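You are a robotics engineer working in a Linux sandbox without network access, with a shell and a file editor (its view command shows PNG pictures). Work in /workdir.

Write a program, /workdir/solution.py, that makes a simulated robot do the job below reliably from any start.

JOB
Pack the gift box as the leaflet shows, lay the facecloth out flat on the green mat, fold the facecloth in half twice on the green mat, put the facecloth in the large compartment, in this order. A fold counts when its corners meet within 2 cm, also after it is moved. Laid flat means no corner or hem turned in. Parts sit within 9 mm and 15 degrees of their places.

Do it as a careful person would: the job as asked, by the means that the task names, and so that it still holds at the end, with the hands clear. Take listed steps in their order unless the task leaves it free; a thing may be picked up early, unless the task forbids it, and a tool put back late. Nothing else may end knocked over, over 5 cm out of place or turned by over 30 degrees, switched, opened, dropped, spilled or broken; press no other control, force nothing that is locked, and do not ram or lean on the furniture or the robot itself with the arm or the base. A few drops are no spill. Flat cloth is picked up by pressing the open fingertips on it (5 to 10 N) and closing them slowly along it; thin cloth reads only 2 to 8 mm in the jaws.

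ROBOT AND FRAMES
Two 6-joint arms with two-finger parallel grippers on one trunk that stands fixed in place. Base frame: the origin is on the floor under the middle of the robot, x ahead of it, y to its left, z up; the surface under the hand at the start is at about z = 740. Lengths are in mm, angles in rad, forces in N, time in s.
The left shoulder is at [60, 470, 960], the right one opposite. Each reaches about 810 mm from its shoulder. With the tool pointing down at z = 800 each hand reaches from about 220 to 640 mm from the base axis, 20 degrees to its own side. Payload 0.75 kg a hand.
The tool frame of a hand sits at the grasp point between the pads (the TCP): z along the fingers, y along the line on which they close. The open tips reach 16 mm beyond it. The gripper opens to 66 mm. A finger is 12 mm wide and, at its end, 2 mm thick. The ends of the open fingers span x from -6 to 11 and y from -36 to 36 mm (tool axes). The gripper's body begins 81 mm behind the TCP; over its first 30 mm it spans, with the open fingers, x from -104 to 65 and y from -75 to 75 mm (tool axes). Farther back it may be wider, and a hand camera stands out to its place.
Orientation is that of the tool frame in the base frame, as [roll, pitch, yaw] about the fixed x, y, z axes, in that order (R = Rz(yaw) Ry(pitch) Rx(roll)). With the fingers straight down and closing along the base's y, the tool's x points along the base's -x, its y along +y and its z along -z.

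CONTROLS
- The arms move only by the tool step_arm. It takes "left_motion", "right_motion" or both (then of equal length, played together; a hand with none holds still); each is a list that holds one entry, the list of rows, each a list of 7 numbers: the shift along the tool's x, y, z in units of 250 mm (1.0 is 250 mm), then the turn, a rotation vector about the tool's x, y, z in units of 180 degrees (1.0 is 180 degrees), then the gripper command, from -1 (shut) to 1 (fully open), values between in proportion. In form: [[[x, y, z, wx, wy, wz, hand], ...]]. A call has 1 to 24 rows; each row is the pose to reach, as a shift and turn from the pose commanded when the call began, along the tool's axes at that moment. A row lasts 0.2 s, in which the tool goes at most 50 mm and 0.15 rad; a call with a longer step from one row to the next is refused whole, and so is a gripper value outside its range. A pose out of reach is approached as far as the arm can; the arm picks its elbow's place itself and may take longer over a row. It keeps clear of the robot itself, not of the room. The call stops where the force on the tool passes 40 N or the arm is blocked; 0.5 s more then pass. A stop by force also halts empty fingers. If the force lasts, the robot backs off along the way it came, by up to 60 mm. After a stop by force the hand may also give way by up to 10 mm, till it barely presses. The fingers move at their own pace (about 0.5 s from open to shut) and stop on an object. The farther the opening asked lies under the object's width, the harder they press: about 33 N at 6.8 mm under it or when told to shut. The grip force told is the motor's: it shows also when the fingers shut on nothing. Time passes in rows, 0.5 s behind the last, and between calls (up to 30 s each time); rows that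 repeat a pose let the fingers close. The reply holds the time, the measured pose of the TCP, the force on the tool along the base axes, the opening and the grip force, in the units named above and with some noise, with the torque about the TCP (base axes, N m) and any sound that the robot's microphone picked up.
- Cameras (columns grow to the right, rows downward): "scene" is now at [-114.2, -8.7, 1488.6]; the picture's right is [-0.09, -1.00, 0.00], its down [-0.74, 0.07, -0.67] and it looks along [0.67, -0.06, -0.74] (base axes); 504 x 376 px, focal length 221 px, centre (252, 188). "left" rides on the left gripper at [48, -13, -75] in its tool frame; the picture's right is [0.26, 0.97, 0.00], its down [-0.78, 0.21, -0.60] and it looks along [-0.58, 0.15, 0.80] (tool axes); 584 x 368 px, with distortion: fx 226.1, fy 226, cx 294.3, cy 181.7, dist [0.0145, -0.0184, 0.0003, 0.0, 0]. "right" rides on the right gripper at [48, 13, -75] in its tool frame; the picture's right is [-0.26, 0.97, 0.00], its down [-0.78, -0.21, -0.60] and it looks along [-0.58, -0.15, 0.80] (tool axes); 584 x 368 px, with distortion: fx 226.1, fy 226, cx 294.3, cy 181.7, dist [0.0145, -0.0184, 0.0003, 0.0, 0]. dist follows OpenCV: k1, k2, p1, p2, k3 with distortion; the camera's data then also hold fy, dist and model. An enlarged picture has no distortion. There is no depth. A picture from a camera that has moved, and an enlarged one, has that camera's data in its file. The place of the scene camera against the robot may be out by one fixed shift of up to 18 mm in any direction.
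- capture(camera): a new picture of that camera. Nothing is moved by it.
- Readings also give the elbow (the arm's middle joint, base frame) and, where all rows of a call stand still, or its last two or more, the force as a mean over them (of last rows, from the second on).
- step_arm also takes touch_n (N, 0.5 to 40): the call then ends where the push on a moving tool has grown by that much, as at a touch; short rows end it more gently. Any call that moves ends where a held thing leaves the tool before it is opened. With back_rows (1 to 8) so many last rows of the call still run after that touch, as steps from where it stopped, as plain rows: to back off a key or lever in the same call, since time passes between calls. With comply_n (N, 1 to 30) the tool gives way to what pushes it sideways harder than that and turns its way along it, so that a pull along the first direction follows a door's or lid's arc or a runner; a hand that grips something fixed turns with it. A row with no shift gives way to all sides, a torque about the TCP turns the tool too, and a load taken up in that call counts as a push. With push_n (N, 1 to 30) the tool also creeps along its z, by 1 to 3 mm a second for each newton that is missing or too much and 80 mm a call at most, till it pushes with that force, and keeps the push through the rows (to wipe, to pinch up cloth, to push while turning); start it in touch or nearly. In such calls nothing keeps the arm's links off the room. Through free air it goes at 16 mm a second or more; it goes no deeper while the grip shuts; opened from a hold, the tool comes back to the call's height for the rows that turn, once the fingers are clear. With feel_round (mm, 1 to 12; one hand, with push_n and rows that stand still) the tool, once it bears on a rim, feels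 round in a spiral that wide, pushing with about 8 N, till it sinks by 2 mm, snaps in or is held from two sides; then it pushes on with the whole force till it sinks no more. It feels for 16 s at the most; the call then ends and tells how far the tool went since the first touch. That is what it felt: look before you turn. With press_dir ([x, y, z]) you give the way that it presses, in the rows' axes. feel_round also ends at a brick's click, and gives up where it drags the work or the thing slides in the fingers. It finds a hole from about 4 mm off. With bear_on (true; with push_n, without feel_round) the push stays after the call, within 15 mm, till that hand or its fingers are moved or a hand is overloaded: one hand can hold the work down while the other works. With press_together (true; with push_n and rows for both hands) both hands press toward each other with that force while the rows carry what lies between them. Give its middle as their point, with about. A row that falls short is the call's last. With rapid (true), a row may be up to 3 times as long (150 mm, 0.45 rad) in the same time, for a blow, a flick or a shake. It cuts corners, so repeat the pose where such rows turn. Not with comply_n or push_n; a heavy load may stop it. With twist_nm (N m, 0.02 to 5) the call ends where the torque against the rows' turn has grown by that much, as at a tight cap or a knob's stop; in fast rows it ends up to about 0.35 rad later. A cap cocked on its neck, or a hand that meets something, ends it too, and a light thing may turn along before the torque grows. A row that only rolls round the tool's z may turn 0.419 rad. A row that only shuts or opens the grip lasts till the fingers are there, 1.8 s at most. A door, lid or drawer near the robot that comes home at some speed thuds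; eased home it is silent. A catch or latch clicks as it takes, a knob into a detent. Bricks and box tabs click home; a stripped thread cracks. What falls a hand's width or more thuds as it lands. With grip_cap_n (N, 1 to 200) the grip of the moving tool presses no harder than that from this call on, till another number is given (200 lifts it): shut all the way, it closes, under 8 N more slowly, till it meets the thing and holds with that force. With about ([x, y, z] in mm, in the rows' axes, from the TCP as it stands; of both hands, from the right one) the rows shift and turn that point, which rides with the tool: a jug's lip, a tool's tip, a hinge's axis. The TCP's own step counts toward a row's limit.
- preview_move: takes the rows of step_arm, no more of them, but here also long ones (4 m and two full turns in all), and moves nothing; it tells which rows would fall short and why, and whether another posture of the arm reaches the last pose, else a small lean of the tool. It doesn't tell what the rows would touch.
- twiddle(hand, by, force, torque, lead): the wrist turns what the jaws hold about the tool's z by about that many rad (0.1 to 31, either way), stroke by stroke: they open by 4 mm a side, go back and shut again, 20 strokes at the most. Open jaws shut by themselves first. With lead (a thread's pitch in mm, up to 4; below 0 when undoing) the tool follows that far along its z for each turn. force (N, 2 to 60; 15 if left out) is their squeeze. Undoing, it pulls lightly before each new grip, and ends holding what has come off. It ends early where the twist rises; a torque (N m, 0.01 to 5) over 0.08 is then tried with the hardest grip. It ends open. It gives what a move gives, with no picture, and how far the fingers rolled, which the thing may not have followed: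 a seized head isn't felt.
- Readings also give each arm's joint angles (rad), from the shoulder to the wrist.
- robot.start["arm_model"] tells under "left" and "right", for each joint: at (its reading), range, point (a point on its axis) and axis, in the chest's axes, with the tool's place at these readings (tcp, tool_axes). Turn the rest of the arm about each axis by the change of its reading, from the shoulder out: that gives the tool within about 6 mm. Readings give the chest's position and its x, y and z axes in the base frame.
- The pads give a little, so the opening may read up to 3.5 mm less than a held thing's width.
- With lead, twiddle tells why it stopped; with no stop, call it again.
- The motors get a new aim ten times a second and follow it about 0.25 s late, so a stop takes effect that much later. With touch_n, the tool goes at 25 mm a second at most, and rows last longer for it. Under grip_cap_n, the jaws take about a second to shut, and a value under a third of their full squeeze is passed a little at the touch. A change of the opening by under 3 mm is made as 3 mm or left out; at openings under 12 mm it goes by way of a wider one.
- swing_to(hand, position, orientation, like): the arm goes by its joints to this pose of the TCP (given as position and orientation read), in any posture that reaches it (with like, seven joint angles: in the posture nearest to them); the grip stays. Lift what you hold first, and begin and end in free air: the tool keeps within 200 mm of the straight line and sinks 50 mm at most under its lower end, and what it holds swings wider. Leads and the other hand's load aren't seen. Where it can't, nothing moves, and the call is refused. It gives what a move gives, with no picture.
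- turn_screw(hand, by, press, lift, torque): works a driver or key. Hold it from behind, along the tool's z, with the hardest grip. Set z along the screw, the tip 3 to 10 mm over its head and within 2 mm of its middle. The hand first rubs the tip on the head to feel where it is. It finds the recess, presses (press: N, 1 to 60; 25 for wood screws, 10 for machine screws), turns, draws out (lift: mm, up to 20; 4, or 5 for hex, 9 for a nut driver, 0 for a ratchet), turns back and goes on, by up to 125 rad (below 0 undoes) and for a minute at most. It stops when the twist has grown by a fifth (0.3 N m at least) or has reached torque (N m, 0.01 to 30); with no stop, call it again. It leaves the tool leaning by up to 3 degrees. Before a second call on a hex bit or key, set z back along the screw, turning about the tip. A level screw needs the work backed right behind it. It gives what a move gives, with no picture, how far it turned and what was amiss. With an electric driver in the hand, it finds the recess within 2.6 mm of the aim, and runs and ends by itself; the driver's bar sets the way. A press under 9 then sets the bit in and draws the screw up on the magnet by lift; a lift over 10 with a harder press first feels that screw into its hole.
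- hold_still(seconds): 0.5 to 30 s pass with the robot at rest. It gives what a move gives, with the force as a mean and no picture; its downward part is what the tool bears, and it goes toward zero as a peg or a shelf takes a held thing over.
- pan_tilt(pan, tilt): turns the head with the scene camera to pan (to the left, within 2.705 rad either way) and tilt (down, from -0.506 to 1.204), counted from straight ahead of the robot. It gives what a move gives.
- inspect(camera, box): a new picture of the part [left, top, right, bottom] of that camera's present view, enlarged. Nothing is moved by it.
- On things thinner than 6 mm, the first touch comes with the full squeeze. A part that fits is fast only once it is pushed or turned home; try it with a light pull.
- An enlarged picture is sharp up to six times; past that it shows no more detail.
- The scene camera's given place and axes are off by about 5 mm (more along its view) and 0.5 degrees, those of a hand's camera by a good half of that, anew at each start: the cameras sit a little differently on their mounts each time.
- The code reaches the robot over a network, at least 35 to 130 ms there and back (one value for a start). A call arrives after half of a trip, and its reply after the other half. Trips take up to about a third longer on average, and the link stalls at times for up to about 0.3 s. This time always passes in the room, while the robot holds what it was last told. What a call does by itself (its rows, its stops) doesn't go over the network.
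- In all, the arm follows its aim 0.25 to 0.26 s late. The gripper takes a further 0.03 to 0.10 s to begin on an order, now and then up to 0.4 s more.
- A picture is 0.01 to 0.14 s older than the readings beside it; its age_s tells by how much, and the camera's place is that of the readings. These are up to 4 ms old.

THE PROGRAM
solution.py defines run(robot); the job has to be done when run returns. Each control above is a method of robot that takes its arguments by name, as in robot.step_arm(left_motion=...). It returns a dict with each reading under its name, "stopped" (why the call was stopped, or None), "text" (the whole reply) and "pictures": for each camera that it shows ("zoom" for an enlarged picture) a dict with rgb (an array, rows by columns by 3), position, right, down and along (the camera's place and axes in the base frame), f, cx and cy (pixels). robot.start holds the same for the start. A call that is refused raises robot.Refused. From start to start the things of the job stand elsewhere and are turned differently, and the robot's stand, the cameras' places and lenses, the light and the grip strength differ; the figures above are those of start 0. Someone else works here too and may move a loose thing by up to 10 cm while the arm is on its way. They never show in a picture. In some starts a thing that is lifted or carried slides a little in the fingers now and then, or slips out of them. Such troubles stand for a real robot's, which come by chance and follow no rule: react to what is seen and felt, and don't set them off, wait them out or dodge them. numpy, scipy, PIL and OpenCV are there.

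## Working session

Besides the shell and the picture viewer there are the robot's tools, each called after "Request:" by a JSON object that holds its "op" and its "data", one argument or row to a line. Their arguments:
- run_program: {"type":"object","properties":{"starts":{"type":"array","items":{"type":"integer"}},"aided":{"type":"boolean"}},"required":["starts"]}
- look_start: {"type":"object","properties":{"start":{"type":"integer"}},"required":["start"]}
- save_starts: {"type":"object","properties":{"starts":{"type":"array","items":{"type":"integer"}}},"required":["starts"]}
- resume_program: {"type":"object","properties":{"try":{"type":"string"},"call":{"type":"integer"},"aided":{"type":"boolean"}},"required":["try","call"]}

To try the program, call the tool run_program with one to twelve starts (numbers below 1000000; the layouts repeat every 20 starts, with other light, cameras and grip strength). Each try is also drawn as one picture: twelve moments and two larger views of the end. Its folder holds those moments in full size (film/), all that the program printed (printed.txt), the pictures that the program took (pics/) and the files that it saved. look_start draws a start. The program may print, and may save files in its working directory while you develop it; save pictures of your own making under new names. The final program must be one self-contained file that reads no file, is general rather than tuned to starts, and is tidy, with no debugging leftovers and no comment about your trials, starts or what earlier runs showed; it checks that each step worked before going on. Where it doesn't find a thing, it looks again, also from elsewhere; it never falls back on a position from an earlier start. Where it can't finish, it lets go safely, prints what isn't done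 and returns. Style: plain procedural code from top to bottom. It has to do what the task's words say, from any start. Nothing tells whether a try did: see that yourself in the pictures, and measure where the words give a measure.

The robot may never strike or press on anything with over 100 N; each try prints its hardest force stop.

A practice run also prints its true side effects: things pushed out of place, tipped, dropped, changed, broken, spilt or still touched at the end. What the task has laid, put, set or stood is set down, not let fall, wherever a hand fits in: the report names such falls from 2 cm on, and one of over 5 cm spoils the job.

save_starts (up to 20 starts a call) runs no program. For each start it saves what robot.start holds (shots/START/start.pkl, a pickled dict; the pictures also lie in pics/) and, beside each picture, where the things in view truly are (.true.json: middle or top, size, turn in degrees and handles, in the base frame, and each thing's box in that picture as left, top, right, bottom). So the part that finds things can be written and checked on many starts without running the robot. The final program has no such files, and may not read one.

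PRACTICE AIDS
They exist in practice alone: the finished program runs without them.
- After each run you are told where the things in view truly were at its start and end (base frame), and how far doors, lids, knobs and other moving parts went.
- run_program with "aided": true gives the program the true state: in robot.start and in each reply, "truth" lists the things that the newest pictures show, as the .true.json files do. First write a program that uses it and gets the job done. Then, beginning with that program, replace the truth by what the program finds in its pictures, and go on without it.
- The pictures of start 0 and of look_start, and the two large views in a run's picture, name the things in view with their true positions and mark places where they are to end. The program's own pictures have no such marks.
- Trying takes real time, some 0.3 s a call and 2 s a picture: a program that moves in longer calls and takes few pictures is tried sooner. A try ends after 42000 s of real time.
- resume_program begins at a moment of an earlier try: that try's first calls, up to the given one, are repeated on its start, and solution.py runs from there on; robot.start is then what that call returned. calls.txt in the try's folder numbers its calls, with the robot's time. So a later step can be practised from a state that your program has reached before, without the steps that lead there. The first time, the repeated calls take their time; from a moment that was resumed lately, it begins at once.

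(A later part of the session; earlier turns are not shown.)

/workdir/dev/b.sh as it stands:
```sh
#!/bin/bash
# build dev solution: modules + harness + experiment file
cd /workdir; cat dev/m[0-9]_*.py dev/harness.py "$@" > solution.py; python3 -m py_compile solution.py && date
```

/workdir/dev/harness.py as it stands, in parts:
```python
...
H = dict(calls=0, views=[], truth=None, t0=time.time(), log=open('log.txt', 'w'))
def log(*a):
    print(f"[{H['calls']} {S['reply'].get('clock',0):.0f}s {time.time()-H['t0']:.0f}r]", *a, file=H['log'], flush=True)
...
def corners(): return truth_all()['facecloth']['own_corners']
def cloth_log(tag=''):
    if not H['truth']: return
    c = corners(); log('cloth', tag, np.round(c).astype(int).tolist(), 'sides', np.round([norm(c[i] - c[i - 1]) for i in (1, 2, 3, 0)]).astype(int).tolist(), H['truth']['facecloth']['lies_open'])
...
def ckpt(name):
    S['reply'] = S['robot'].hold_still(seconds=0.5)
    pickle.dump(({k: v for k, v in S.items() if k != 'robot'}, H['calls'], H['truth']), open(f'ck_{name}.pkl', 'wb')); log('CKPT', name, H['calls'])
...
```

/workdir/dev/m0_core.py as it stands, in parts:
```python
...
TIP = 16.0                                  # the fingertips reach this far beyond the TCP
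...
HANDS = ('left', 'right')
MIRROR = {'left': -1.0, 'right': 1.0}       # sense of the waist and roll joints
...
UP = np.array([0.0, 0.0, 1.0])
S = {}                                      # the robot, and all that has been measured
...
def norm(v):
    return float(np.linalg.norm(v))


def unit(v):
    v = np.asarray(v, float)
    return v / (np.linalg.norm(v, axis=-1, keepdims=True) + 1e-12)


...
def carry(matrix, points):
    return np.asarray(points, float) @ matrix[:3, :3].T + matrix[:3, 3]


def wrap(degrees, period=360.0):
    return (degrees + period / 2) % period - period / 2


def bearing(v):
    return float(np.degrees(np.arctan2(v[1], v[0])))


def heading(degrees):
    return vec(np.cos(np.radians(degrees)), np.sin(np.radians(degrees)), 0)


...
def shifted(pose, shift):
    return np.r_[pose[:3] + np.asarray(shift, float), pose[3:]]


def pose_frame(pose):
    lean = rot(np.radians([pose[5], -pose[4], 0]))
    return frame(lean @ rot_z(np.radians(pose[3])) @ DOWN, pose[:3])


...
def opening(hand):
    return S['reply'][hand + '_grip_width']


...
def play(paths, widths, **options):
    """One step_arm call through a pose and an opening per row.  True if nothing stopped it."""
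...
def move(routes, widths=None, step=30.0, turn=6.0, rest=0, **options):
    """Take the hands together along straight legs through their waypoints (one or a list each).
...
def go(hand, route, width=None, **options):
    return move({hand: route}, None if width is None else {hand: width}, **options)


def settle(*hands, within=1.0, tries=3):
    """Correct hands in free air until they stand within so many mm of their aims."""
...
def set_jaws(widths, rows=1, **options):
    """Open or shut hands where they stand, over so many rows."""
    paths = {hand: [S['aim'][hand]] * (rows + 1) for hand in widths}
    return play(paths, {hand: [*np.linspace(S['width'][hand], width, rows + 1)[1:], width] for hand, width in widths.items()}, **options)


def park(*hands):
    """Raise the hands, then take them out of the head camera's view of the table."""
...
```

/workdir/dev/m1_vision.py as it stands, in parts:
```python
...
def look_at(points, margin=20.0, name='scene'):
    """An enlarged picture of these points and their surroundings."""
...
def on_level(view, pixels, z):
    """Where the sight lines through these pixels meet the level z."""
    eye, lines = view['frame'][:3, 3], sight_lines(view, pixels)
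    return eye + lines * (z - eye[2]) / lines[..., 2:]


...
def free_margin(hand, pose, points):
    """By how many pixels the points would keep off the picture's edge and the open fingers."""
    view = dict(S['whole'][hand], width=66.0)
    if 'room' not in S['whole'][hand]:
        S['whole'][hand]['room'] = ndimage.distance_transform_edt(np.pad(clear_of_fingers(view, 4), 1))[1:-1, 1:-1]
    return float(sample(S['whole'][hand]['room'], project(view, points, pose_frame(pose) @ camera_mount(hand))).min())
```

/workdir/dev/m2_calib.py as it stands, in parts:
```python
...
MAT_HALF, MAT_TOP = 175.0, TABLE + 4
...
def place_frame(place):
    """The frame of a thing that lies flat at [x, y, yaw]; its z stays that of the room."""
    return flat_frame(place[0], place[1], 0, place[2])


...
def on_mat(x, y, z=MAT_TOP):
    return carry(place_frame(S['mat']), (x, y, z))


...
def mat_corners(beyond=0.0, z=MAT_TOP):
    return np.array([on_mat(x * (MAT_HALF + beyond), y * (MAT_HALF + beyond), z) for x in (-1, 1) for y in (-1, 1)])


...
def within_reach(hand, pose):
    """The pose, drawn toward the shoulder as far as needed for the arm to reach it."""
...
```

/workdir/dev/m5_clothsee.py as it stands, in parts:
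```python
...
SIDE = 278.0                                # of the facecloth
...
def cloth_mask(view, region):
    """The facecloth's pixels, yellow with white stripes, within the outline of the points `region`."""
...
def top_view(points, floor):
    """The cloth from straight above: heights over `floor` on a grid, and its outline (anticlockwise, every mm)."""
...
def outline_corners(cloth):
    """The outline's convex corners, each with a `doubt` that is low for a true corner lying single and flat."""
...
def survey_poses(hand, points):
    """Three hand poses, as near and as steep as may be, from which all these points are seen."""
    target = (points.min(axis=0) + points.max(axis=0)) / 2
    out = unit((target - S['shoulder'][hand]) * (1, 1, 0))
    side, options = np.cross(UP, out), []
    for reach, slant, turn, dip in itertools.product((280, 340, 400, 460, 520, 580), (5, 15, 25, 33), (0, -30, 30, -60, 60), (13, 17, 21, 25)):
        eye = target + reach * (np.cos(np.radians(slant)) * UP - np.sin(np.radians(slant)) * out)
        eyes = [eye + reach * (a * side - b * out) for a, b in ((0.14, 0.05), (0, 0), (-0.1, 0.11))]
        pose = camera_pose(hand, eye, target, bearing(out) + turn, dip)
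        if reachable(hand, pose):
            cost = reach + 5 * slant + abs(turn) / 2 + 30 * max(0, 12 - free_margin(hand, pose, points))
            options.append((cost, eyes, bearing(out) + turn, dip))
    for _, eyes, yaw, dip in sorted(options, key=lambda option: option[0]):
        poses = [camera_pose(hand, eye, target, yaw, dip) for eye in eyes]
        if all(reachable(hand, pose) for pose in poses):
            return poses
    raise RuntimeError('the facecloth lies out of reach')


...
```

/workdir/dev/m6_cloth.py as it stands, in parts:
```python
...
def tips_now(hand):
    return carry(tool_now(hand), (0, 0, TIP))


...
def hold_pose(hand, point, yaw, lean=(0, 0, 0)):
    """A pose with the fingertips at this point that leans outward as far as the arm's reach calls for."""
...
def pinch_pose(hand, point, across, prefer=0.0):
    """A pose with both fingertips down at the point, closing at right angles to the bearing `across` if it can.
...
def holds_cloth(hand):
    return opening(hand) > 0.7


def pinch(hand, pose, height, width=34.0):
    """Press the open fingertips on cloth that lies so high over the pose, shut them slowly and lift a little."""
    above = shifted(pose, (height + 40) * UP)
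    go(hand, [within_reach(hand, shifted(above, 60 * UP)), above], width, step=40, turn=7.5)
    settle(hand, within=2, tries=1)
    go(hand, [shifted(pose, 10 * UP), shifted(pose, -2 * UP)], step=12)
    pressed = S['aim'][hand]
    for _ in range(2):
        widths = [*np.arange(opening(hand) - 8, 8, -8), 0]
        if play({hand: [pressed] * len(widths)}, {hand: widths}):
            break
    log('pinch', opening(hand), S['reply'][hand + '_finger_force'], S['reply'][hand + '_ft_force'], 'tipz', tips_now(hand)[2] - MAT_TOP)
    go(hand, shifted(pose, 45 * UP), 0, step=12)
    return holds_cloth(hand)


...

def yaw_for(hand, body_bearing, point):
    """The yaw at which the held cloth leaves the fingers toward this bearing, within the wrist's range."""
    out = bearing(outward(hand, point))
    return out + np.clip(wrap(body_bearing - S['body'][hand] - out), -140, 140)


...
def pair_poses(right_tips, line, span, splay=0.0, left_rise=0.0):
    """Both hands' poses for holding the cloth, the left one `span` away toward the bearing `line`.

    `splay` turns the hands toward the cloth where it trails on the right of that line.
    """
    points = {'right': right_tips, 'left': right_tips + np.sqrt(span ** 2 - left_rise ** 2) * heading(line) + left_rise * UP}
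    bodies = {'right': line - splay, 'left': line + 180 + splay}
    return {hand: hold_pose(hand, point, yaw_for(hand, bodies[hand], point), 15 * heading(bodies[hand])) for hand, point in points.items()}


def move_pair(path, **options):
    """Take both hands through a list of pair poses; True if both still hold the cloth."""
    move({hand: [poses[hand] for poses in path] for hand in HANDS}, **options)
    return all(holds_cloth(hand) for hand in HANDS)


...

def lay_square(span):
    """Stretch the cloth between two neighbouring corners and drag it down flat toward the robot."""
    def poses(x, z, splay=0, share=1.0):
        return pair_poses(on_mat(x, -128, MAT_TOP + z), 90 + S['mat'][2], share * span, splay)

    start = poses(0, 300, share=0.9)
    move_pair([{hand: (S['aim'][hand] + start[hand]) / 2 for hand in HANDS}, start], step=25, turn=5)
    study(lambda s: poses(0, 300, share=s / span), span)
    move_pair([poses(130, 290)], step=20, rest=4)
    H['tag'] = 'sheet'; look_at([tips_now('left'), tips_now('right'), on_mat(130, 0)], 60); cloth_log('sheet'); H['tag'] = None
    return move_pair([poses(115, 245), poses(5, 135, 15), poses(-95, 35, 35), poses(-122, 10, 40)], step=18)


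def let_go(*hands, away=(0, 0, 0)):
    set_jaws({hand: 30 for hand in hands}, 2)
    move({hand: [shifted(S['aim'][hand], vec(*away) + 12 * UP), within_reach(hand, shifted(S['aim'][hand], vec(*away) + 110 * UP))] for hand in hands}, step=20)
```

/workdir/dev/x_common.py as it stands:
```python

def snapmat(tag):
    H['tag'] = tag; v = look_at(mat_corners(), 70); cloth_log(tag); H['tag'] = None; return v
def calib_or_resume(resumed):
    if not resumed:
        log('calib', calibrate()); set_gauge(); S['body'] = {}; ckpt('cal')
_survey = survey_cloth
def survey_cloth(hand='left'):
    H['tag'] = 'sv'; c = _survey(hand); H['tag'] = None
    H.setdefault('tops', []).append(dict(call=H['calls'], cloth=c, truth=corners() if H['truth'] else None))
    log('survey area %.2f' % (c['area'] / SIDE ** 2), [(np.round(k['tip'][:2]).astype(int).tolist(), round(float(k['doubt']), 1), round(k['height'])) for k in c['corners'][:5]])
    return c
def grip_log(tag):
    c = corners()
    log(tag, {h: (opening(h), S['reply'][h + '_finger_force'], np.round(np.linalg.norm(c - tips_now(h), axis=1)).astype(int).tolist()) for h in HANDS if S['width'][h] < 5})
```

View /workdir/v/a.png

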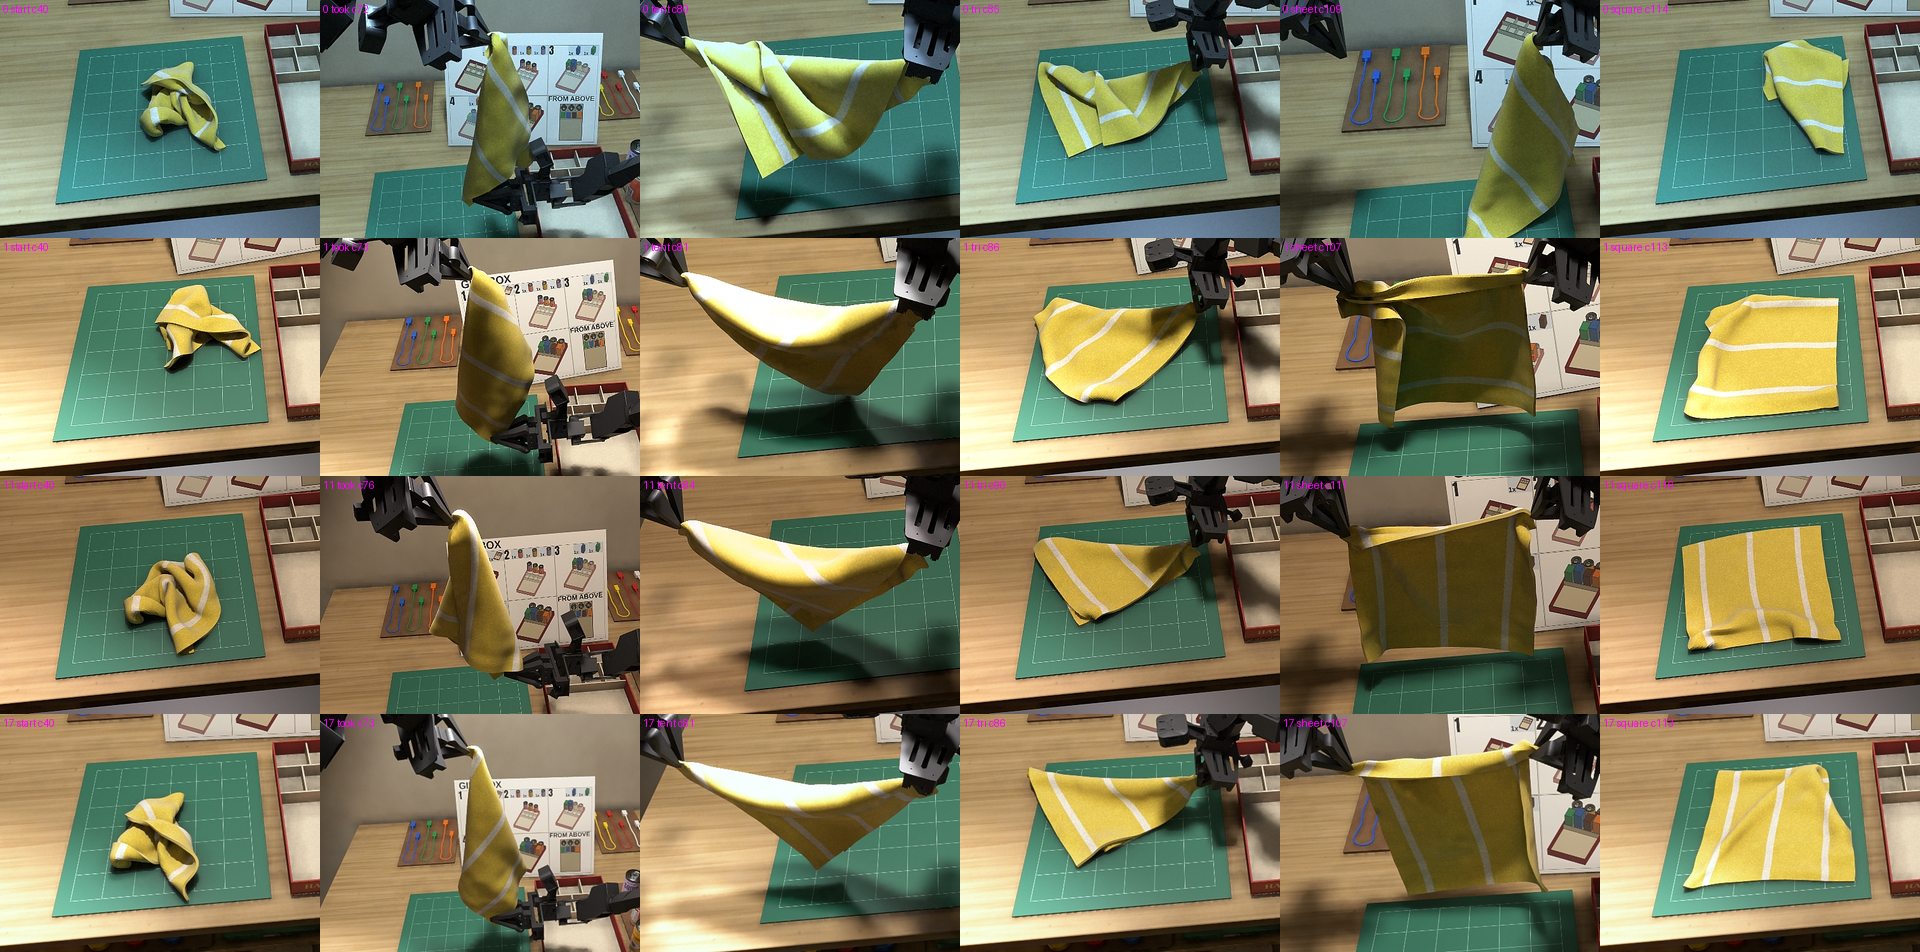

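```bash
cd /workdir
grep CKPT runs/012_start*/log.txt; python3 dev/sheet.py 012 'sv' 240 8 11,17
```

```text
runs/012_start0/log.txt:[39 70s 59r] CKPT cal 39
runs/012_start0/log.txt:[86 146s 255r] CKPT tri 86
runs/012_start0/log.txt:[122 204s 395r] CKPT square 122
runs/012_start1/log.txt:[39 70s 59r] CKPT cal 39
runs/012_start1/log.txt:[87 154s 273r] CKPT tri 87
runs/012_start1/log.txt:[121 208s 424r] CKPT square 121
runs/012_start11/log.txt:[39 70s 60r] CKPT cal 39
runs/012_start11/log.txt:[91 153s 273r] CKPT tri 91
runs/012_start11/log.txt:[124 208s 414r] CKPT square 124
runs/012_start17/log.txt:[39 70s 58r] CKPT cal 39
runs/012_start17/log.txt:[87 141s 261r] CKPT tri 87
runs/012_start17/log.txt:[121 196s 399r] CKPT square 121
(1920, 716)
```

View /workdir/v/a.png

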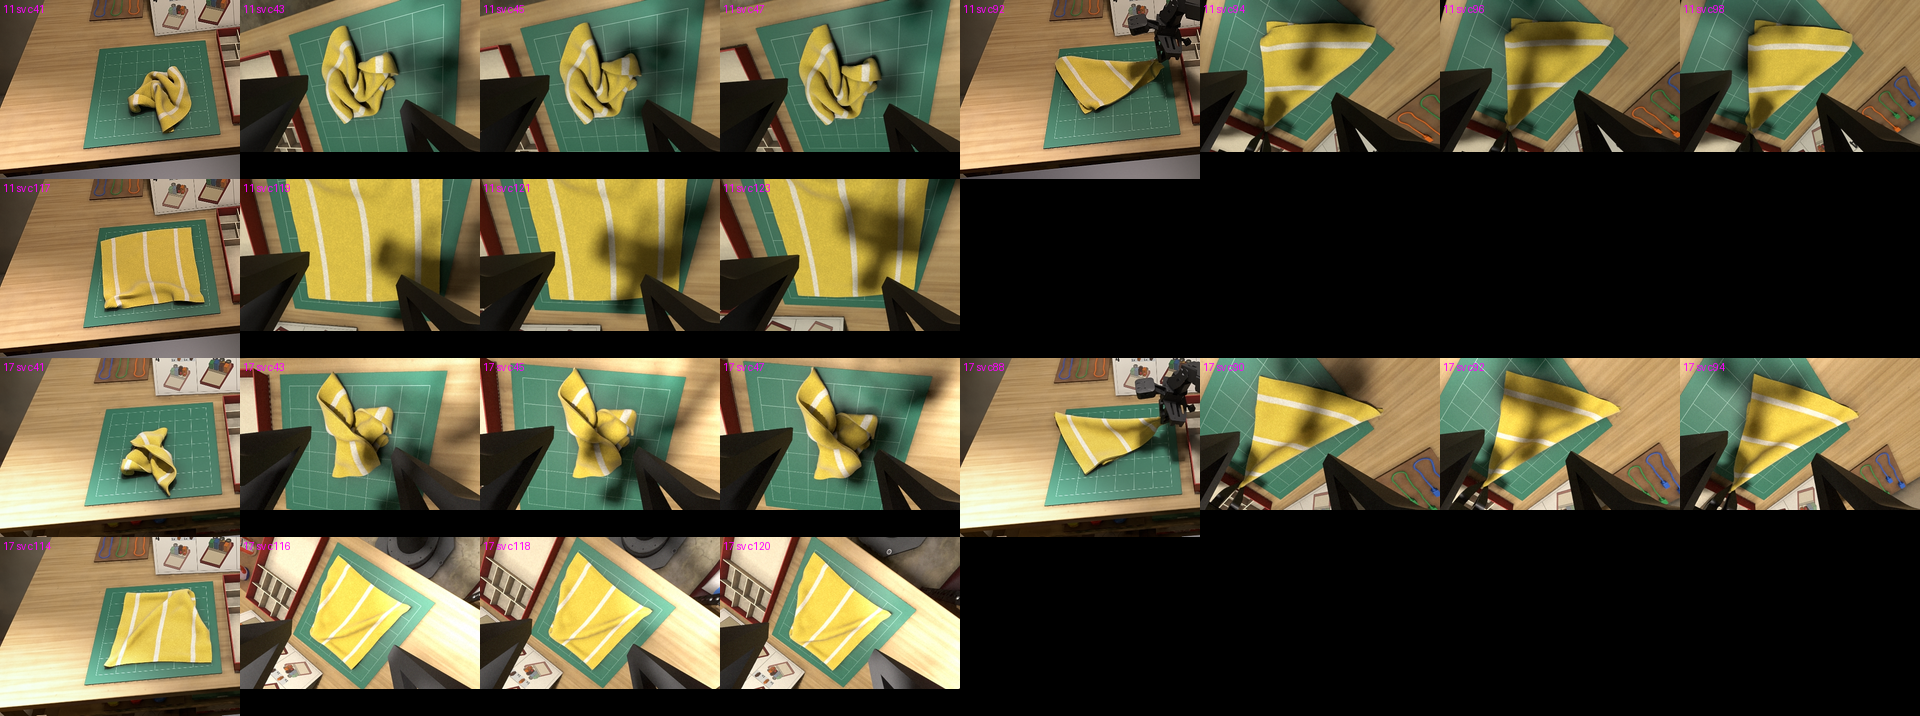

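```bash
cd /workdir; python3 - <<'E'
p='/workdir/dev/m5_clothsee.py'; s=open(p).read()
s=s.replace("30 * max(0, 12 - free_margin(hand, pose, points))","100 * max(0, 10 - free_margin(hand, pose, points))")
s+='''

def flat_view(height=3.0):
    """The top view of a cloth that lies low on the mat, from the head camera alone."""
    region = np.r_[mat_corners(60), mat_corners(60, MAT_TOP + 30)]
    view = look_at(region, 0)
    rows, columns = np.nonzero(cloth_mask(view, region))
    if len(rows) < 300:
        raise RuntimeError('the facecloth was not found on the mat')
    cloth = top_view(on_level(view, np.c_[columns, rows], MAT_TOP + height), MAT_TOP)
    cloth['corners'] = outline_corners(cloth)
    return cloth


def corner_toward(cloth, direction):
    """The outline's corner that lies farthest toward this bearing on the mat."""
    return max(cloth['corners'], key=lambda corner: corner['tip'] @ heading(S['mat'][2] + direction))
'''
open(p,'w').write(s)
p='/workdir/dev/m6_cloth.py'; s=open(p).read()
a=s.index("def pinch(hand"); b=s.index("def yaw_for")
s=s[:a]+'''def pinch(poses, height, width=34.0, lift=30.0):
    """Press open fingertips on cloth that lies so high over the poses, shut them slowly and lift a little."""
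    def raised(by):
        return {hand: within_reach(hand, shifted(pose, by * UP)) for hand, pose in poses.items()}

    move_pair([raised(height + 100), raised(height + 35)], widths={hand: width for hand in poses}, step=40, turn=7.5)
    settle(*poses, within=2, tries=1)
    move_pair([raised(10), raised(-2)], step=12)
    for _ in range(3):
        widths = [*np.arange(max(map(opening, poses)) - 8, 8, -8), 0]
        if play({hand: [pose] * len(widths) for hand, pose in raised(-2).items()}, {hand: widths for hand in poses}):
            break
    log('pinch', [(opening(h), S['reply'][h + '_finger_force'], S['reply'][h + '_ft_force'][2], round(tips_now(h)[2] - MAT_TOP, 1)) for h in poses])
    return move_pair([raised(lift)], widths={hand: 0 for hand in poses}, step=12)


def grip_pose(hand, point, body, prefer=0.0):
    """The pose for a pinch whose ridge runs toward the bearing `body`; remembers that way in the hand."""
    pose = pinch_pose(hand, point, body, prefer)
    S['body'][hand] = wrap(body - pose[3])
    return pose


def pinch_corner(hand, corner, prefer=0.0, inset=28.0):
    return pinch({hand: grip_pose(hand, corner['tip'] + inset * corner['inward'], bearing(corner['inward']), prefer)}, corner['height'])


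def pinch_near_hem(cloth):
    """Each hand pinches its end of the hem that lies toward the robot."""
    right, left = (corner_toward(cloth, direction)['tip'] for direction in (-135, 135))
    along = unit(left - right)
    inward = np.cross(along, UP)
    poses = {'right': grip_pose('right', right + 20 * (along + inward), bearing(along)),
             'left': grip_pose('left', left + 20 * (inward - along), bearing(-along))}
    return pinch(poses, 10, 40)


'''+s[b:]
s=s.replace('''    move({hand: [poses[hand] for poses in path] for hand in HANDS}, **options)
    return all(holds_cloth(hand) for hand in HANDS)''','''    move({hand: [poses[hand] for poses in path] for hand in path[0]}, **options)
    return all(holds_cloth(hand) for hand in path[0])''')
s=s.replace("15 * heading(bodies[hand]))","8 * heading(bodies[hand]))")
a=s.index("def lay_square"); b=s.index("def let_go")
s=s[:a]+'''def hands_apart():
    return norm(tips_now('left') - tips_now('right'))


def stretch(poses_at, span):
    """Part the hands from this span until the cloth holds them back; returns the span that keeps it taut."""
    while span < 400 and move_pair([poses_at(span)], step=10, rest=1) and span - hands_apart() < 7:
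        span += 18
    log('stretch', span, hands_apart())
    return hands_apart() + 5


def sheet_poses(x, z, span, splay=0, right_y=-125):
    return pair_poses(on_mat(x, right_y, MAT_TOP + z), 90 + S['mat'][2], span, splay)


def raise_sheet(x, splay=0):
    """Lift the cloth by two neighbouring corners until it hangs taut above x; returns the span."""
    span = min(hands_apart(), 230)
    start = sheet_poses(x, 295, span, splay)
    move_pair([{hand: (S['aim'][hand] + start[hand]) / 2 for hand in HANDS}, start], step=25, turn=5)
    return stretch(lambda span: sheet_poses(x, 295, span, splay), span + 15)


def lay_square(splay=0):
    """Stretch the cloth between two neighbouring corners and drag it down flat toward the robot."""
    span = raise_sheet(40, splay)
    move_pair([sheet_poses(140, 285, span, splay)], step=20, rest=4)
    H['tag'] = 'sheet'; look_at([tips_now('left'), tips_now('right'), on_mat(130, 0)], 60); cloth_log('sheet'); H['tag'] = None
    return move_pair([sheet_poses(x, z, span, splay) for x, z in ((125, 235), (15, 120), (-85, 25), (-115, 8))], step=18)


def fold_toward_robot():
    """With the near hem in both hands, lay the far hem down near the robot and bring the held one onto it."""
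    span = raise_sheet(-150)
    move_pair([sheet_poses(-150, 280, span)], rest=4)
    move_pair([sheet_poses(x, z, span) for x, z in ((-135, 235), (-10, 115))], step=18, rest=2)
    H['tag'] = 'half'; cloth = flat_view(); cloth_log('half'); H['tag'] = None
    right, left = (corner_toward(cloth, direction)['tip'] for direction in (-135, 135))
    along = unit(left - right)
    middle = (left + right) / 2 + 30 * np.cross(along, UP)
    log('lower', right, left, 'target', middle)
    path = [pair_poses(middle - span / 2 * along + back * np.cross(along, UP) + z * UP, bearing(along), span) for back, z in ((45, 70), (8, 28), (0, 12))]
    return move_pair(path, step=15)


'''+s[b:]
open(p,'w').write(s)
E
cat >> dev/x_common.py <<'E'
def flat_log(tag):
    H['tag'] = tag; c = flat_view(); H['tag'] = None; cloth_log(tag)
    H.setdefault('tops', []).append(dict(call=H['calls'], cloth=c, truth=corners() if H['truth'] else None))
    log('flat area %.3f' % (c['area'] / SIDE ** 2), [(np.round(k['tip'][:2]).astype(int).tolist(), round(float(k['doubt']), 1)) for k in c['corners'][:5]])
    return c
E
cat > dev/x6.py <<'E'
def experiment(resumed):
    park(*HANDS)
    cloth = flat_log('before')
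    ok = pinch_near_hem(cloth); grip_log('hem')
    if not ok: return
    log('lay', lay_square(), tips_now('right'), tips_now('left')); let_go(*HANDS); park(*HANDS); cloth = flat_log('fine'); ckpt('fine')
    if cloth['area'] < 0.9 * SIDE ** 2: return
    ok = pinch_near_hem(cloth); grip_log('hem')
    log('fold', fold_toward_robot(), tips_now('right'), tips_now('left')); let_go(*HANDS); park(*HANDS); flat_log('fold1'); ckpt('fold1')
E
dev/b.sh dev/x_common.py dev/x6.py
```

```text
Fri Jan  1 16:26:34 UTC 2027
```

Request:
{"op": "resume_program", "data": {
  "try": "012_start17",
  "call": 121,
  "aided": true
}}

```text
start 17: the program ran to its end; ended at 277 s after 43 calls; force stops 0; side effects: none; picture: runs/013_start17/film.png
truly, at the start (base frame, mm): gift box middle [501.0, -175.0, 760.0], turned -90.0 degrees; squid can middle [601.0, -353.0, 790.0], turned -120.0 degrees; meat loaf can middle [413.0, -326.0, 790.0], turned -175.0 degrees; bean can middle [501.0, -353.0, 790.0], turned -40.0 degrees; soap pack middle [544.0, -443.0, 790.0], turned -87.0 degrees; candle pack middle [401.0, -529.0, 795.0], turned 180.0 degrees; coffee pack middle [630.0, -443.0, 791.0], turned -88.0 degrees; biscuit pack middle [399.0, -448.0, 796.0], turned 136.0 degrees; facecloth middle [462.0, 153.0, 766.0], its own corners [[450.0, 223.0, 762.0], [496.0, 162.0, 746.0], [515.0, 209.0, 756.0], [335.0, 94.0, 753.0]], 23% lying open; green mat top [506.0, 135.0, 744.0], turned -90.0 degrees; large compartment top [434.0, -175.0, 743.0], turned -90.0 degrees; gift goods board middle [501.0, -395.0, 743.0], turned -90.0 degrees; green mat middle [506.0, 135.0, 742.0], turned -90.0 degrees
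truly, at the end (base frame, mm): gift box middle [501.0, -175.0, 760.0], turned -90.0 degrees; squid can middle [601.0, -353.0, 790.0], turned -120.0 degrees; meat loaf can middle [413.0, -326.0, 790.0], turned -175.0 degrees; bean can middle [501.0, -353.0, 790.0], turned -40.0 degrees; soap pack middle [544.0, -443.0, 790.0], turned -87.0 degrees; candle pack middle [401.0, -529.0, 795.0], turned 180.0 degrees; coffee pack middle [630.0, -443.0, 791.0], turned -88.0 degrees; biscuit pack middle [399.0, -448.0, 796.0], turned 136.0 degrees; facecloth middle [405.0, 150.0, 755.0], its own corners [[358.0, 14.0, 747.0], [348.0, 13.0, 762.0], [378.0, 288.0, 749.0], [367.0, 275.0, 747.0]], 40% lying open; green mat top [506.0, 135.0, 744.0], turned -90.0 degrees; large compartment top [434.0, -175.0, 743.0], turned -90.0 degrees
```

Request:
{"op": "resume_program", "data": {
  "try": "012_start11",
  "call": 124,
  "aided": true
}}

```text
start 11: the program ran to its end; ended at 281 s after 35 calls; force stops 0; side effects: none; picture: runs/014_start11/film.png
truly, at the start (base frame, mm): gift box middle [473.0, -223.0, 760.0], turned -90.0 degrees; squid can middle [551.0, -403.0, 790.0], turned -120.0 degrees; meat loaf can middle [357.0, -464.0, 790.0], turned -12.0 degrees; bean can middle [334.0, -381.0, 790.0], turned -2.0 degrees; soap pack middle [441.0, -484.0, 790.0], turned -125.0 degrees; candle pack middle [319.0, -574.0, 795.0], turned -165.0 degrees; coffee pack middle [580.0, -493.0, 791.0], turned -88.0 degrees; biscuit pack middle [419.0, -579.0, 790.0], turned -169.0 degrees; facecloth middle [409.0, 73.0, 764.0], its own corners [[402.0, 159.0, 758.0], [446.0, 90.0, 746.0], [501.0, 20.0, 747.0], [296.0, 36.0, 747.0]], 28% lying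 open; green mat top [451.0, 93.0, 744.0], turned -89.0 degrees; large compartment top [406.0, -223.0, 743.0], turned -90.0 degrees; green mat middle [451.0, 93.0, 742.0], turned -89.0 degrees; gift goods board middle [451.0, -445.0, 743.0], turned -90.0 degrees
truly, at the end (base frame, mm): gift box middle [473.0, -223.0, 760.0], turned -90.0 degrees; squid can middle [551.0, -403.0, 790.0], turned -120.0 degrees; meat loaf can middle [357.0, -464.0, 790.0], turned -12.0 degrees; bean can middle [334.0, -381.0, 790.0], turned -2.0 degrees; soap pack middle [441.0, -484.0, 790.0], turned -125.0 degrees; candle pack middle [319.0, -574.0, 795.0], turned -165.0 degrees; coffee pack middle [580.0, -493.0, 791.0], turned -88.0 degrees; biscuit pack middle [419.0, -579.0, 790.0], turned -169.0 degrees; facecloth middle [387.0, 99.0, 756.0], its own corners [[328.0, -39.0, 747.0], [361.0, -42.0, 754.0], [411.0, 232.0, 753.0], [361.0, 241.0, 747.0]], 40% lying open; green mat top [451.0, 93.0, 744.0], turned -89.0 degrees; large compartment top [406.0, -223.0, 743.0], turned -90.0 degrees; gift goods board middle [451.0, -445.0, 743.0], turned -90.0 degrees
```

```bash
cd /workdir; ls runs | tail -4
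```

```text
012_start11
012_start17
013_start17
014_start11
```

```bash
cd /workdir; rm -f v/a.png; cat > dev/sheet.py <<'E'
# usage: sheet.py runs(comma) tagregex width cols [starts]  -> v/a.png ; pictures from data.pkl
import sys,glob,pickle,re,numpy as np
from PIL import Image, ImageDraw
import os
if os.path.exists('/workdir/v/a.png'): os.remove('/workdir/v/a.png')
run,rx,w,cols=sys.argv[1],sys.argv[2],int(sys.argv[3]),int(sys.argv[4])
dirs=[d for r in run.split(',') for d in sorted(glob.glob(f'/workdir/runs/{r}_start*'),key=lambda d:int(re.findall(r'start(\d+)',d)[0]))]
if len(sys.argv)>5: dirs=[d for d in dirs if re.findall(r'start(\d+)',d)[0] in sys.argv[5].split(',')]
rows=[]
for d in dirs:
    try: D=pickle.load(open(d+'/data.pkl','rb'))
    except Exception: continue
    ims=[]
    for v in D['views']:
        if v['tag'] and re.fullmatch(rx,v['tag']):
            i=Image.fromarray(v['view']['rgb']); s=min(w/i.width,w*0.8/i.height); i=i.resize((int(i.width*s),int(i.height*s)),Image.LANCZOS)
            ImageDraw.Draw(i).text((3,3),f"{d.split('start')[1]} {v['tag']} c{v['call']}",fill=(255,0,255)); ims.append(i)
    if ims: rows.append(ims)
if cols<0: flat=[i for r in rows for i in r]; cols=-cols; rows=[flat]
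rows=[r[k:k+cols] for r in rows for k in range(0,len(r),cols)]
hs=[max(i.height for i in r) for r in rows]
W=Image.new('RGB',(w*cols,sum(hs))); y=0
for r,h in zip(rows,hs):
    for k,i in enumerate(r): W.paste(i,(k*w,y))
    y+=h
W.save('/workdir/v/a.png'); print(W.size)
E
python3 dev/sheet.py 013,014 'before|sheet|fine|half|fold1' 380 5; for d in runs/013_start17 runs/014_start11; do echo == $d; cut -c1-190 $d/log.txt; done
```

```text
(1900, 566)
== runs/013_start17
[121 196s 404r] resumed /workdir/runs/012_start17/ck_square.pkl
[123 199s 406r] cloth before [[551, 24, 749], [362, -13, 747], [374, 265, 757], [642, 232, 747]] sides [192, 278, 270, 227] 0.78
[123 199s 406r] flat area 0.885 [([361, -16], 1.0), ([654, 242], 1.2), ([652, 38], 3.5), ([377, 266], 6.3)]
[127 206s 419r] STOP step_arm stopped in row 2 (left hand): the held thing left the tool; the commanded pose is now the measured one
[128 214s 444r] pinch [(5.9, 3.8, -0.4, np.float64(4.6)), (6.6, 5.4, 1.9, np.float64(5.7))]
[129 215s 449r] hem {'left': (5.9, 4.2, [266, 248, 23, 247]), 'right': (5.7, 3.7, [172, 18, 252, 345])}
[134 222s 469r] stretch 263 254.9545529650129
[136 224s 475r] cloth sheet [[657, 7, 775], [651, 2, 1014], [648, 280, 1012], [655, 291, 788]] sides [239, 278, 224, 284] 0.11
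[137 230s 489r] lay True [390.6  12.5 752.1] [394.8 268.8 755.5]
[142 239s 501r] cloth fine [[652, 7, 752], [383, -3, 747], [402, 283, 747], [633, 292, 748]] sides [269, 287, 231, 286] 0.91
[142 239s 501r] flat area 0.978 [([637, 295], 0.4), ([381, -2], 0.6), ([659, 6], 0.7), ([381, 254], 3.5), ([446, 281], 3.6)]
[143 240s 502r] CKPT fine 143
[147 247s 519r] STOP step_arm stopped in row 3 (right hand): the held thing left the tool; the commanded pose is now the measured one
[148 250s 525r] pinch [(4.4, 25.2, 1.5, np.float64(4.9)), (7.5, 16.1, 12.5, np.float64(4.7))]
[149 251s 531r] hem {'left': (6.2, 13.9, [330, 230, 44, 234]), 'right': (4.4, 24.4, [243, 18, 252, 355])}
[154 259s 556r] stretch 244.87658821017465 224.56380507337144
[157 264s 569r] cloth half [[358, 16, 747], [493, -2, 856], [482, 278, 852], [369, 276, 747]] sides [174, 279, 154, 260] 0.5
[157 264s 569r] lower [338.2  16.1 744. ] [363.2 269.4 744. ] target [380.5 139.8 744. ]
[158 267s 579r] fold True [367.7  28.9 757.2] [390.9 248.8 757.7]
[163 276s 592r] cloth fold1 [[358, 15, 747], [348, 14, 762], [379, 289, 749], [368, 276, 747]] sides [18, 277, 17, 261] 0.4
[163 276s 592r] flat area 0.460 [([470, 4], 0.7), ([336, 17], 0.9), ([485, 296], 1.3), ([441, 294], 3.1), ([360, 263], 4.7)]
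[164 277s 592r] CKPT fold1 164
[164 277s 592r] end
== runs/014_start11
[124 208s 369r] resumed /workdir/runs/012_start11/ck_square.pkl
[126 212s 372r] cloth before [[588, -29, 747], [309, -46, 750], [336, 204, 747], [556, 256, 747]] sides [279, 251, 226, 287] 0.89
[126 212s 372r] flat area 0.962 [([559, 258], 0.9), ([593, -31], 1.1), ([313, 215], 2.1), ([311, -46], 3.2)]
[130 224s 403r] pinch [(4.2, 33.3, 10.5, np.float64(1.6)), (6.1, 11.4, 8.0, np.float64(4.4))]
[131 226s 408r] hem {'left': (4.2, 32.9, [332, 240, 4, 217]), 'right': (4.2, 33.0, [244, 20, 229, 354])}
[134 231s 424r] stretch 259.06037068118303 248.7015234025573
[136 234s 431r] cloth sheet [[603, -28, 794], [591, -30, 1008], [580, 221, 1031], [554, 244, 821]] sides [214, 252, 213, 278] 0.09
[137 238s 450r] lay True [341.9 -34.5 754. ] [335.1 215.9 757.3]
[141 247s 462r] cloth fine [[575, -27, 747], [341, -45, 747], [304, 230, 747], [547, 247, 747]] sides [235, 277, 244, 275] 0.87
[141 247s 462r] flat area 0.957 [([579, -28], 0.6), ([562, 250], 3.1), ([335, -48], 3.7), ([309, 239], 3.7)]
[142 248s 462r] CKPT fine 142
[146 256s 479r] pinch [(7.2, 25.5, 11.1, np.float64(2.5)), (6.1, 22.2, 20.4, np.float64(4.0))]
[147 258s 485r] hem {'left': (4.2, 32.8, [336, 263, 40, 202]), 'right': (4.6, 32.7, [213, 29, 264, 334])}
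[150 263s 498r] stretch 263 250.86420210225427
[153 268s 511r] cloth half [[330, -40, 747], [430, -46, 836], [423, 232, 824], [359, 240, 747]] sides [134, 278, 101, 281] 0.39
[153 268s 511r] lower [325.2 -41.4 744. ] [361.  247.9 744. ] target [372.9  99.5 744. ]
[154 271s 521r] fold True [354.8 -24.2 760. ] [387.8 221.6 758.8]
[158 280s 533r] cloth fold1 [[326, -40, 747], [359, -43, 754], [409, 231, 753], [359, 240, 747]] sides [34, 279, 51, 282] 0.4
[158 280s 533r] flat area 0.465 [([440, -46], 0.6), ([350, 249], 1.1), ([320, -39], 1.3), ([478, 238], 1.9), ([402, 252], 7.3)]
[159 281s 534r] CKPT fold1 159
[159 281s 534r] end
```

View /workdir/v/a.png

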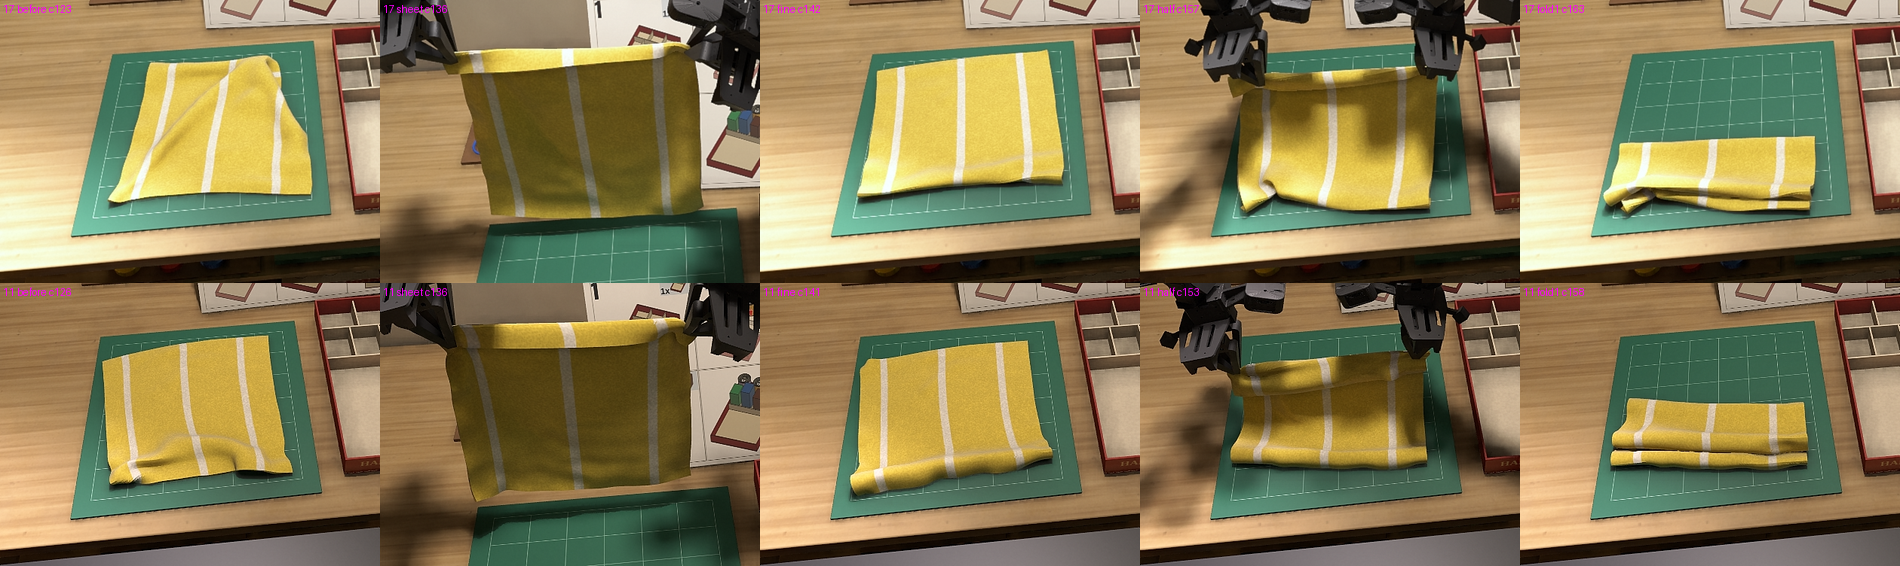

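```bash
cd /workdir
python3 - <<'E'
p='/workdir/dev/m6_cloth.py'; s=open(p).read()
a=s.index("def pinch_near_hem"); b=s.index("def yaw_for")
s=s[:a]+'''def pinch_near_corners(cloth):
    """Each hand pinches its corner on the robot's side."""
    poses = {}
    for hand in HANDS:
        tip = corner_toward(cloth, -135 * MIRROR[hand])['tip']
        inward = unit(cloth['middle'] - tip)
        poses[hand] = grip_pose(hand, tip + 28 * inward, bearing(inward))
    return pinch(poses, 10)


'''+s[b:]
s=s.replace("yaw_for(hand, bodies[hand], point), 8 * heading(bodies[hand]))","yaw_for(hand, bodies[hand], point))")
a=s.index("def lay_square"); b=s.index("def let_go")
s=s[:a]+'''def drag_path(hang, finish=6.0):
    """(distance dragged, height) of a hand that lays down cloth hanging this long, keeping it in slight tension."""
    lead = 12 + hang / 12
    return [(0, hang + 8), (14, hang - 5), (35 + 0.7 * lead, hang - 35), (hang / 2 + lead, hang / 2),
            (hang - 35 + 0.7 * lead, 35), (hang + 4, finish)]


def lay_square(splay=45):
    """Stretch the cloth between two neighbouring corners and drag it down flat toward the robot."""
    span = raise_sheet(40, splay)
    move_pair([sheet_poses(135, 290, span, splay)], step=20, rest=4)
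    H['tag'] = 'sheet'; look_at([tips_now('left'), tips_now('right'), on_mat(130, 0)], 60); cloth_log('sheet'); H['tag'] = None
    return move_pair([sheet_poses(135 - dragged, z, span, splay) for dragged, z in drag_path(256)], step=18)


def smooth_release(*hands):
    """Press the held pleats on the mat and draw them flat with the opening fingers."""
    move({hand: shifted(S['aim'][hand], (MAT_TOP - 1 - tips_aim(hand)[2]) * UP) for hand in hands}, step=8)
    set_jaws({hand: 38 for hand in hands}, 5)
    log('released', [(opening(h), S['reply'][h + '_ft_force'][2], round(tips_now(h)[2] - MAT_TOP, 1)) for h in hands])
    move({hand: [shifted(S['aim'][hand], 25 * UP), within_reach(hand, shifted(S['aim'][hand], 120 * UP))] for hand in hands}, step=20)


def tips_aim(hand):
    return carry(pose_frame(S['aim'][hand]), (0, 0, TIP))


def square_corners(cloth):
    """Near right, near left, far left and far right corner."""
    return np.array([corner_toward(cloth, direction)['tip'] for direction in (-135, 135, 45, -45)])


def first_fold(cloth, bias=0.0):
    """Pinch the middles of the side hems, lift the cloth doubled, and drag it down away from the robot."""
    near_right, near_left, far_left, far_right = square_corners(cloth)
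    right, left = (near_right + far_right) / 2, (near_left + far_left) / 2
    along = unit(left - right)
    ahead = bias * np.cross(along, UP)
    poses = {'right': grip_pose('right', right + 20 * along + ahead, bearing(along)), 'left': grip_pose('left', left - 20 * along + ahead, bearing(-along))}
    if not pinch(poses, 5, 44):
        return False
    span = hands_apart() + 6
    x = carry(np.linalg.inv(place_frame(S['mat'])), (left + right) / 2)[0]
    move_pair([sheet_poses(x, 170, span), sheet_poses(-150, 170, span)], step=20, rest=4)
    H['tag'] = 'sheet'; look_at([tips_now('left'), tips_now('right'), on_mat(-150, 0)], 60); cloth_log('sheet'); H['tag'] = None
    return move_pair([sheet_poses(dragged - 150, z, span) for dragged, z in drag_path(norm(far_left - near_left) / 2 - 14, 10)], step=15)


def lay_packet(hand, start, way, hang, floor):
    """Drag the doubled cloth that hangs from one hand down from above `start` toward the bearing `way`."""
    def pose(dragged, z):
        point = np.r_[start[:2], floor + z] + dragged * heading(way)
        return hold_pose(hand, point, yaw_for(hand, way + 90, point))

    go(hand, [shifted(S['aim'][hand], (floor + hang + 50 - tips_aim(hand)[2]) * UP), pose(0, hang + 50)], step=20, rest=4)
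    H['tag'] = 'sheet'; look_at([tips_now(hand), start], 110); cloth_log('sheet'); H['tag'] = None
    go(hand, [pose(dragged, z) for dragged, z in drag_path(hang, 16)], step=15)
    return holds_cloth(hand)


def second_fold(cloth):
    """Pinch the middle of the folded strip, lift it doubled again, and drag it down toward the box."""
    near_right, near_left, far_left, far_right = corners_ = square_corners(cloth)
    along = unit(near_left + far_left - near_right - far_right)
    if not pinch({'left': grip_pose('left', corners_.mean(axis=0), bearing(along) - 90)}, 15, 56):
        return False
    return lay_packet('left', on_mat(-70, 5), S['mat'][2] - 90, 122, MAT_TOP)


'''+s[b:]
open(p,'w').write(s)
E
cat > dev/x6.py <<'E'
def experiment(resumed):
    park(*HANDS)
    cloth = flat_log('before')
    for n in range(2):
        ok = pinch_near_corners(cloth); grip_log('near')
        if not ok: return
        log('lay', lay_square(), tips_now('right'), tips_now('left')); smooth_release(*HANDS); park(*HANDS); cloth = flat_log('fine')
        if H['truth']['facecloth']['lies_open'] > 0.96: break
    ckpt('fine')
    log('fold', first_fold(cloth), tips_now('right'), tips_now('left')); let_go(*HANDS); park(*HANDS); flat_log('fold1'); cloth = survey_cloth(); ckpt('fold1')
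    log('fold2', second_fold(cloth), tips_now('left')); let_go('left'); park('left'); flat_log('fold2'); cloth = survey_cloth(); ckpt('fold2')
E
dev/b.sh dev/x_common.py dev/x6.py
```

```text
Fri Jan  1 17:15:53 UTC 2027
```

Request:
{"op": "resume_program", "data": {
  "try": "012_start17",
  "call": 121,
  "aided": true
}}

```text
start 17: the program ran to its end; ended at 209 s after 7 calls; force stops 0; side effects: face towel is still touched; picture: runs/015_start17/film.png
truly, at the start (base frame, mm): gift box middle [501.0, -175.0, 760.0], turned -90.0 degrees; squid can middle [601.0, -353.0, 790.0], turned -120.0 degrees; meat loaf can middle [413.0, -326.0, 790.0], turned -175.0 degrees; bean can middle [501.0, -353.0, 790.0], turned -40.0 degrees; soap pack middle [544.0, -443.0, 790.0], turned -87.0 degrees; candle pack middle [401.0, -529.0, 795.0], turned 180.0 degrees; coffee pack middle [630.0, -443.0, 791.0], turned -88.0 degrees; biscuit pack middle [399.0, -448.0, 796.0], turned 136.0 degrees; facecloth middle [462.0, 153.0, 766.0], its own corners [[450.0, 223.0, 762.0], [496.0, 162.0, 746.0], [515.0, 209.0, 756.0], [335.0, 94.0, 753.0]], 23% lying open; green mat top [506.0, 135.0, 744.0], turned -90.0 degrees; large compartment top [434.0, -175.0, 743.0], turned -90.0 degrees; gift goods board middle [501.0, -395.0, 743.0], turned -90.0 degrees; green mat middle [506.0, 135.0, 742.0], turned -90.0 degrees
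truly, at the end (base frame, mm): gift box middle [501.0, -175.0, 760.0], turned -90.0 degrees; squid can middle [601.0, -353.0, 790.0], turned -120.0 degrees; meat loaf can middle [413.0, -326.0, 790.0], turned -175.0 degrees; bean can middle [501.0, -353.0, 790.0], turned -40.0 degrees; soap pack middle [544.0, -443.0, 790.0], turned -87.0 degrees; candle pack middle [401.0, -529.0, 795.0], turned 180.0 degrees; coffee pack middle [630.0, -443.0, 791.0], turned -88.0 degrees; biscuit pack middle [399.0, -448.0, 796.0], turned 136.0 degrees; facecloth middle [504.0, 117.0, 754.0], its own corners [[550.0, 24.0, 749.0], [358.0, -11.0, 747.0], [375.0, 261.0, 786.0], [641.0, 233.0, 747.0]], 77% lying open; green mat top [506.0, 135.0, 744.0], turned -90.0 degrees; large compartment top [434.0, -175.0, 743.0], turned -90.0 degrees; green mat middle [506.0, 135.0, 742.0], turned -90.0 degrees; gift goods board middle [501.0, -395.0, 743.0], turned -90.0 degrees; gift leaflet middle [819.0, -62.0, 873.0], turned -92.0 degrees
```

```bash
cd /workdir; python3 dev/sheet.py 015 'sheet|fine|half|fold.' 380 4; cut -c1-190 runs/015*/log.txt
```

```text
[121 196s 1r] resumed /workdir/runs/012_start17/ck_square.pkl
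[123 199s 3r] cloth before [[551, 24, 749], [362, -13, 747], [374, 265, 757], [642, 232, 747]] sides [192, 278, 270, 227] 0.78
[123 199s 3r] flat area 0.885 [([362, -16], 0.9), ([654, 242], 1.2), ([652, 38], 3.5), ([377, 266], 6.3)]
[127 208s 16r] pinch [(4.8, 25.3, 12.1, np.float64(4.1)), (0.0, 18.5, 4.6, np.float64(4.4))]
[128 209s 20r] near {'left': (4.4, 24.9, [271, 260, 27, 248]), 'right': (0.0, 19.1, [174, 40, 258, 349])}
[128 209s 20r] endTraceback (most recent call last):
    fh = fp.fileno()
         ^^^^^^^^^
AttributeError: '_idat' object has no attribute 'fileno'

During handling of the above exception, another exception occurred:

Traceback (most recent call last):
  File "/workdir/dev/sheet.py", line 26, in <module>
    W.save('/workdir/v/a.png'); print(W.size)
    ~~~~~~^^^^^^^^^^^^^^^^^^^^
ValueError: cannot write empty image
```

View /workdir/v/a.png

```text
The path /workdir/v/a.png does not exist. Please provide a valid path.
```

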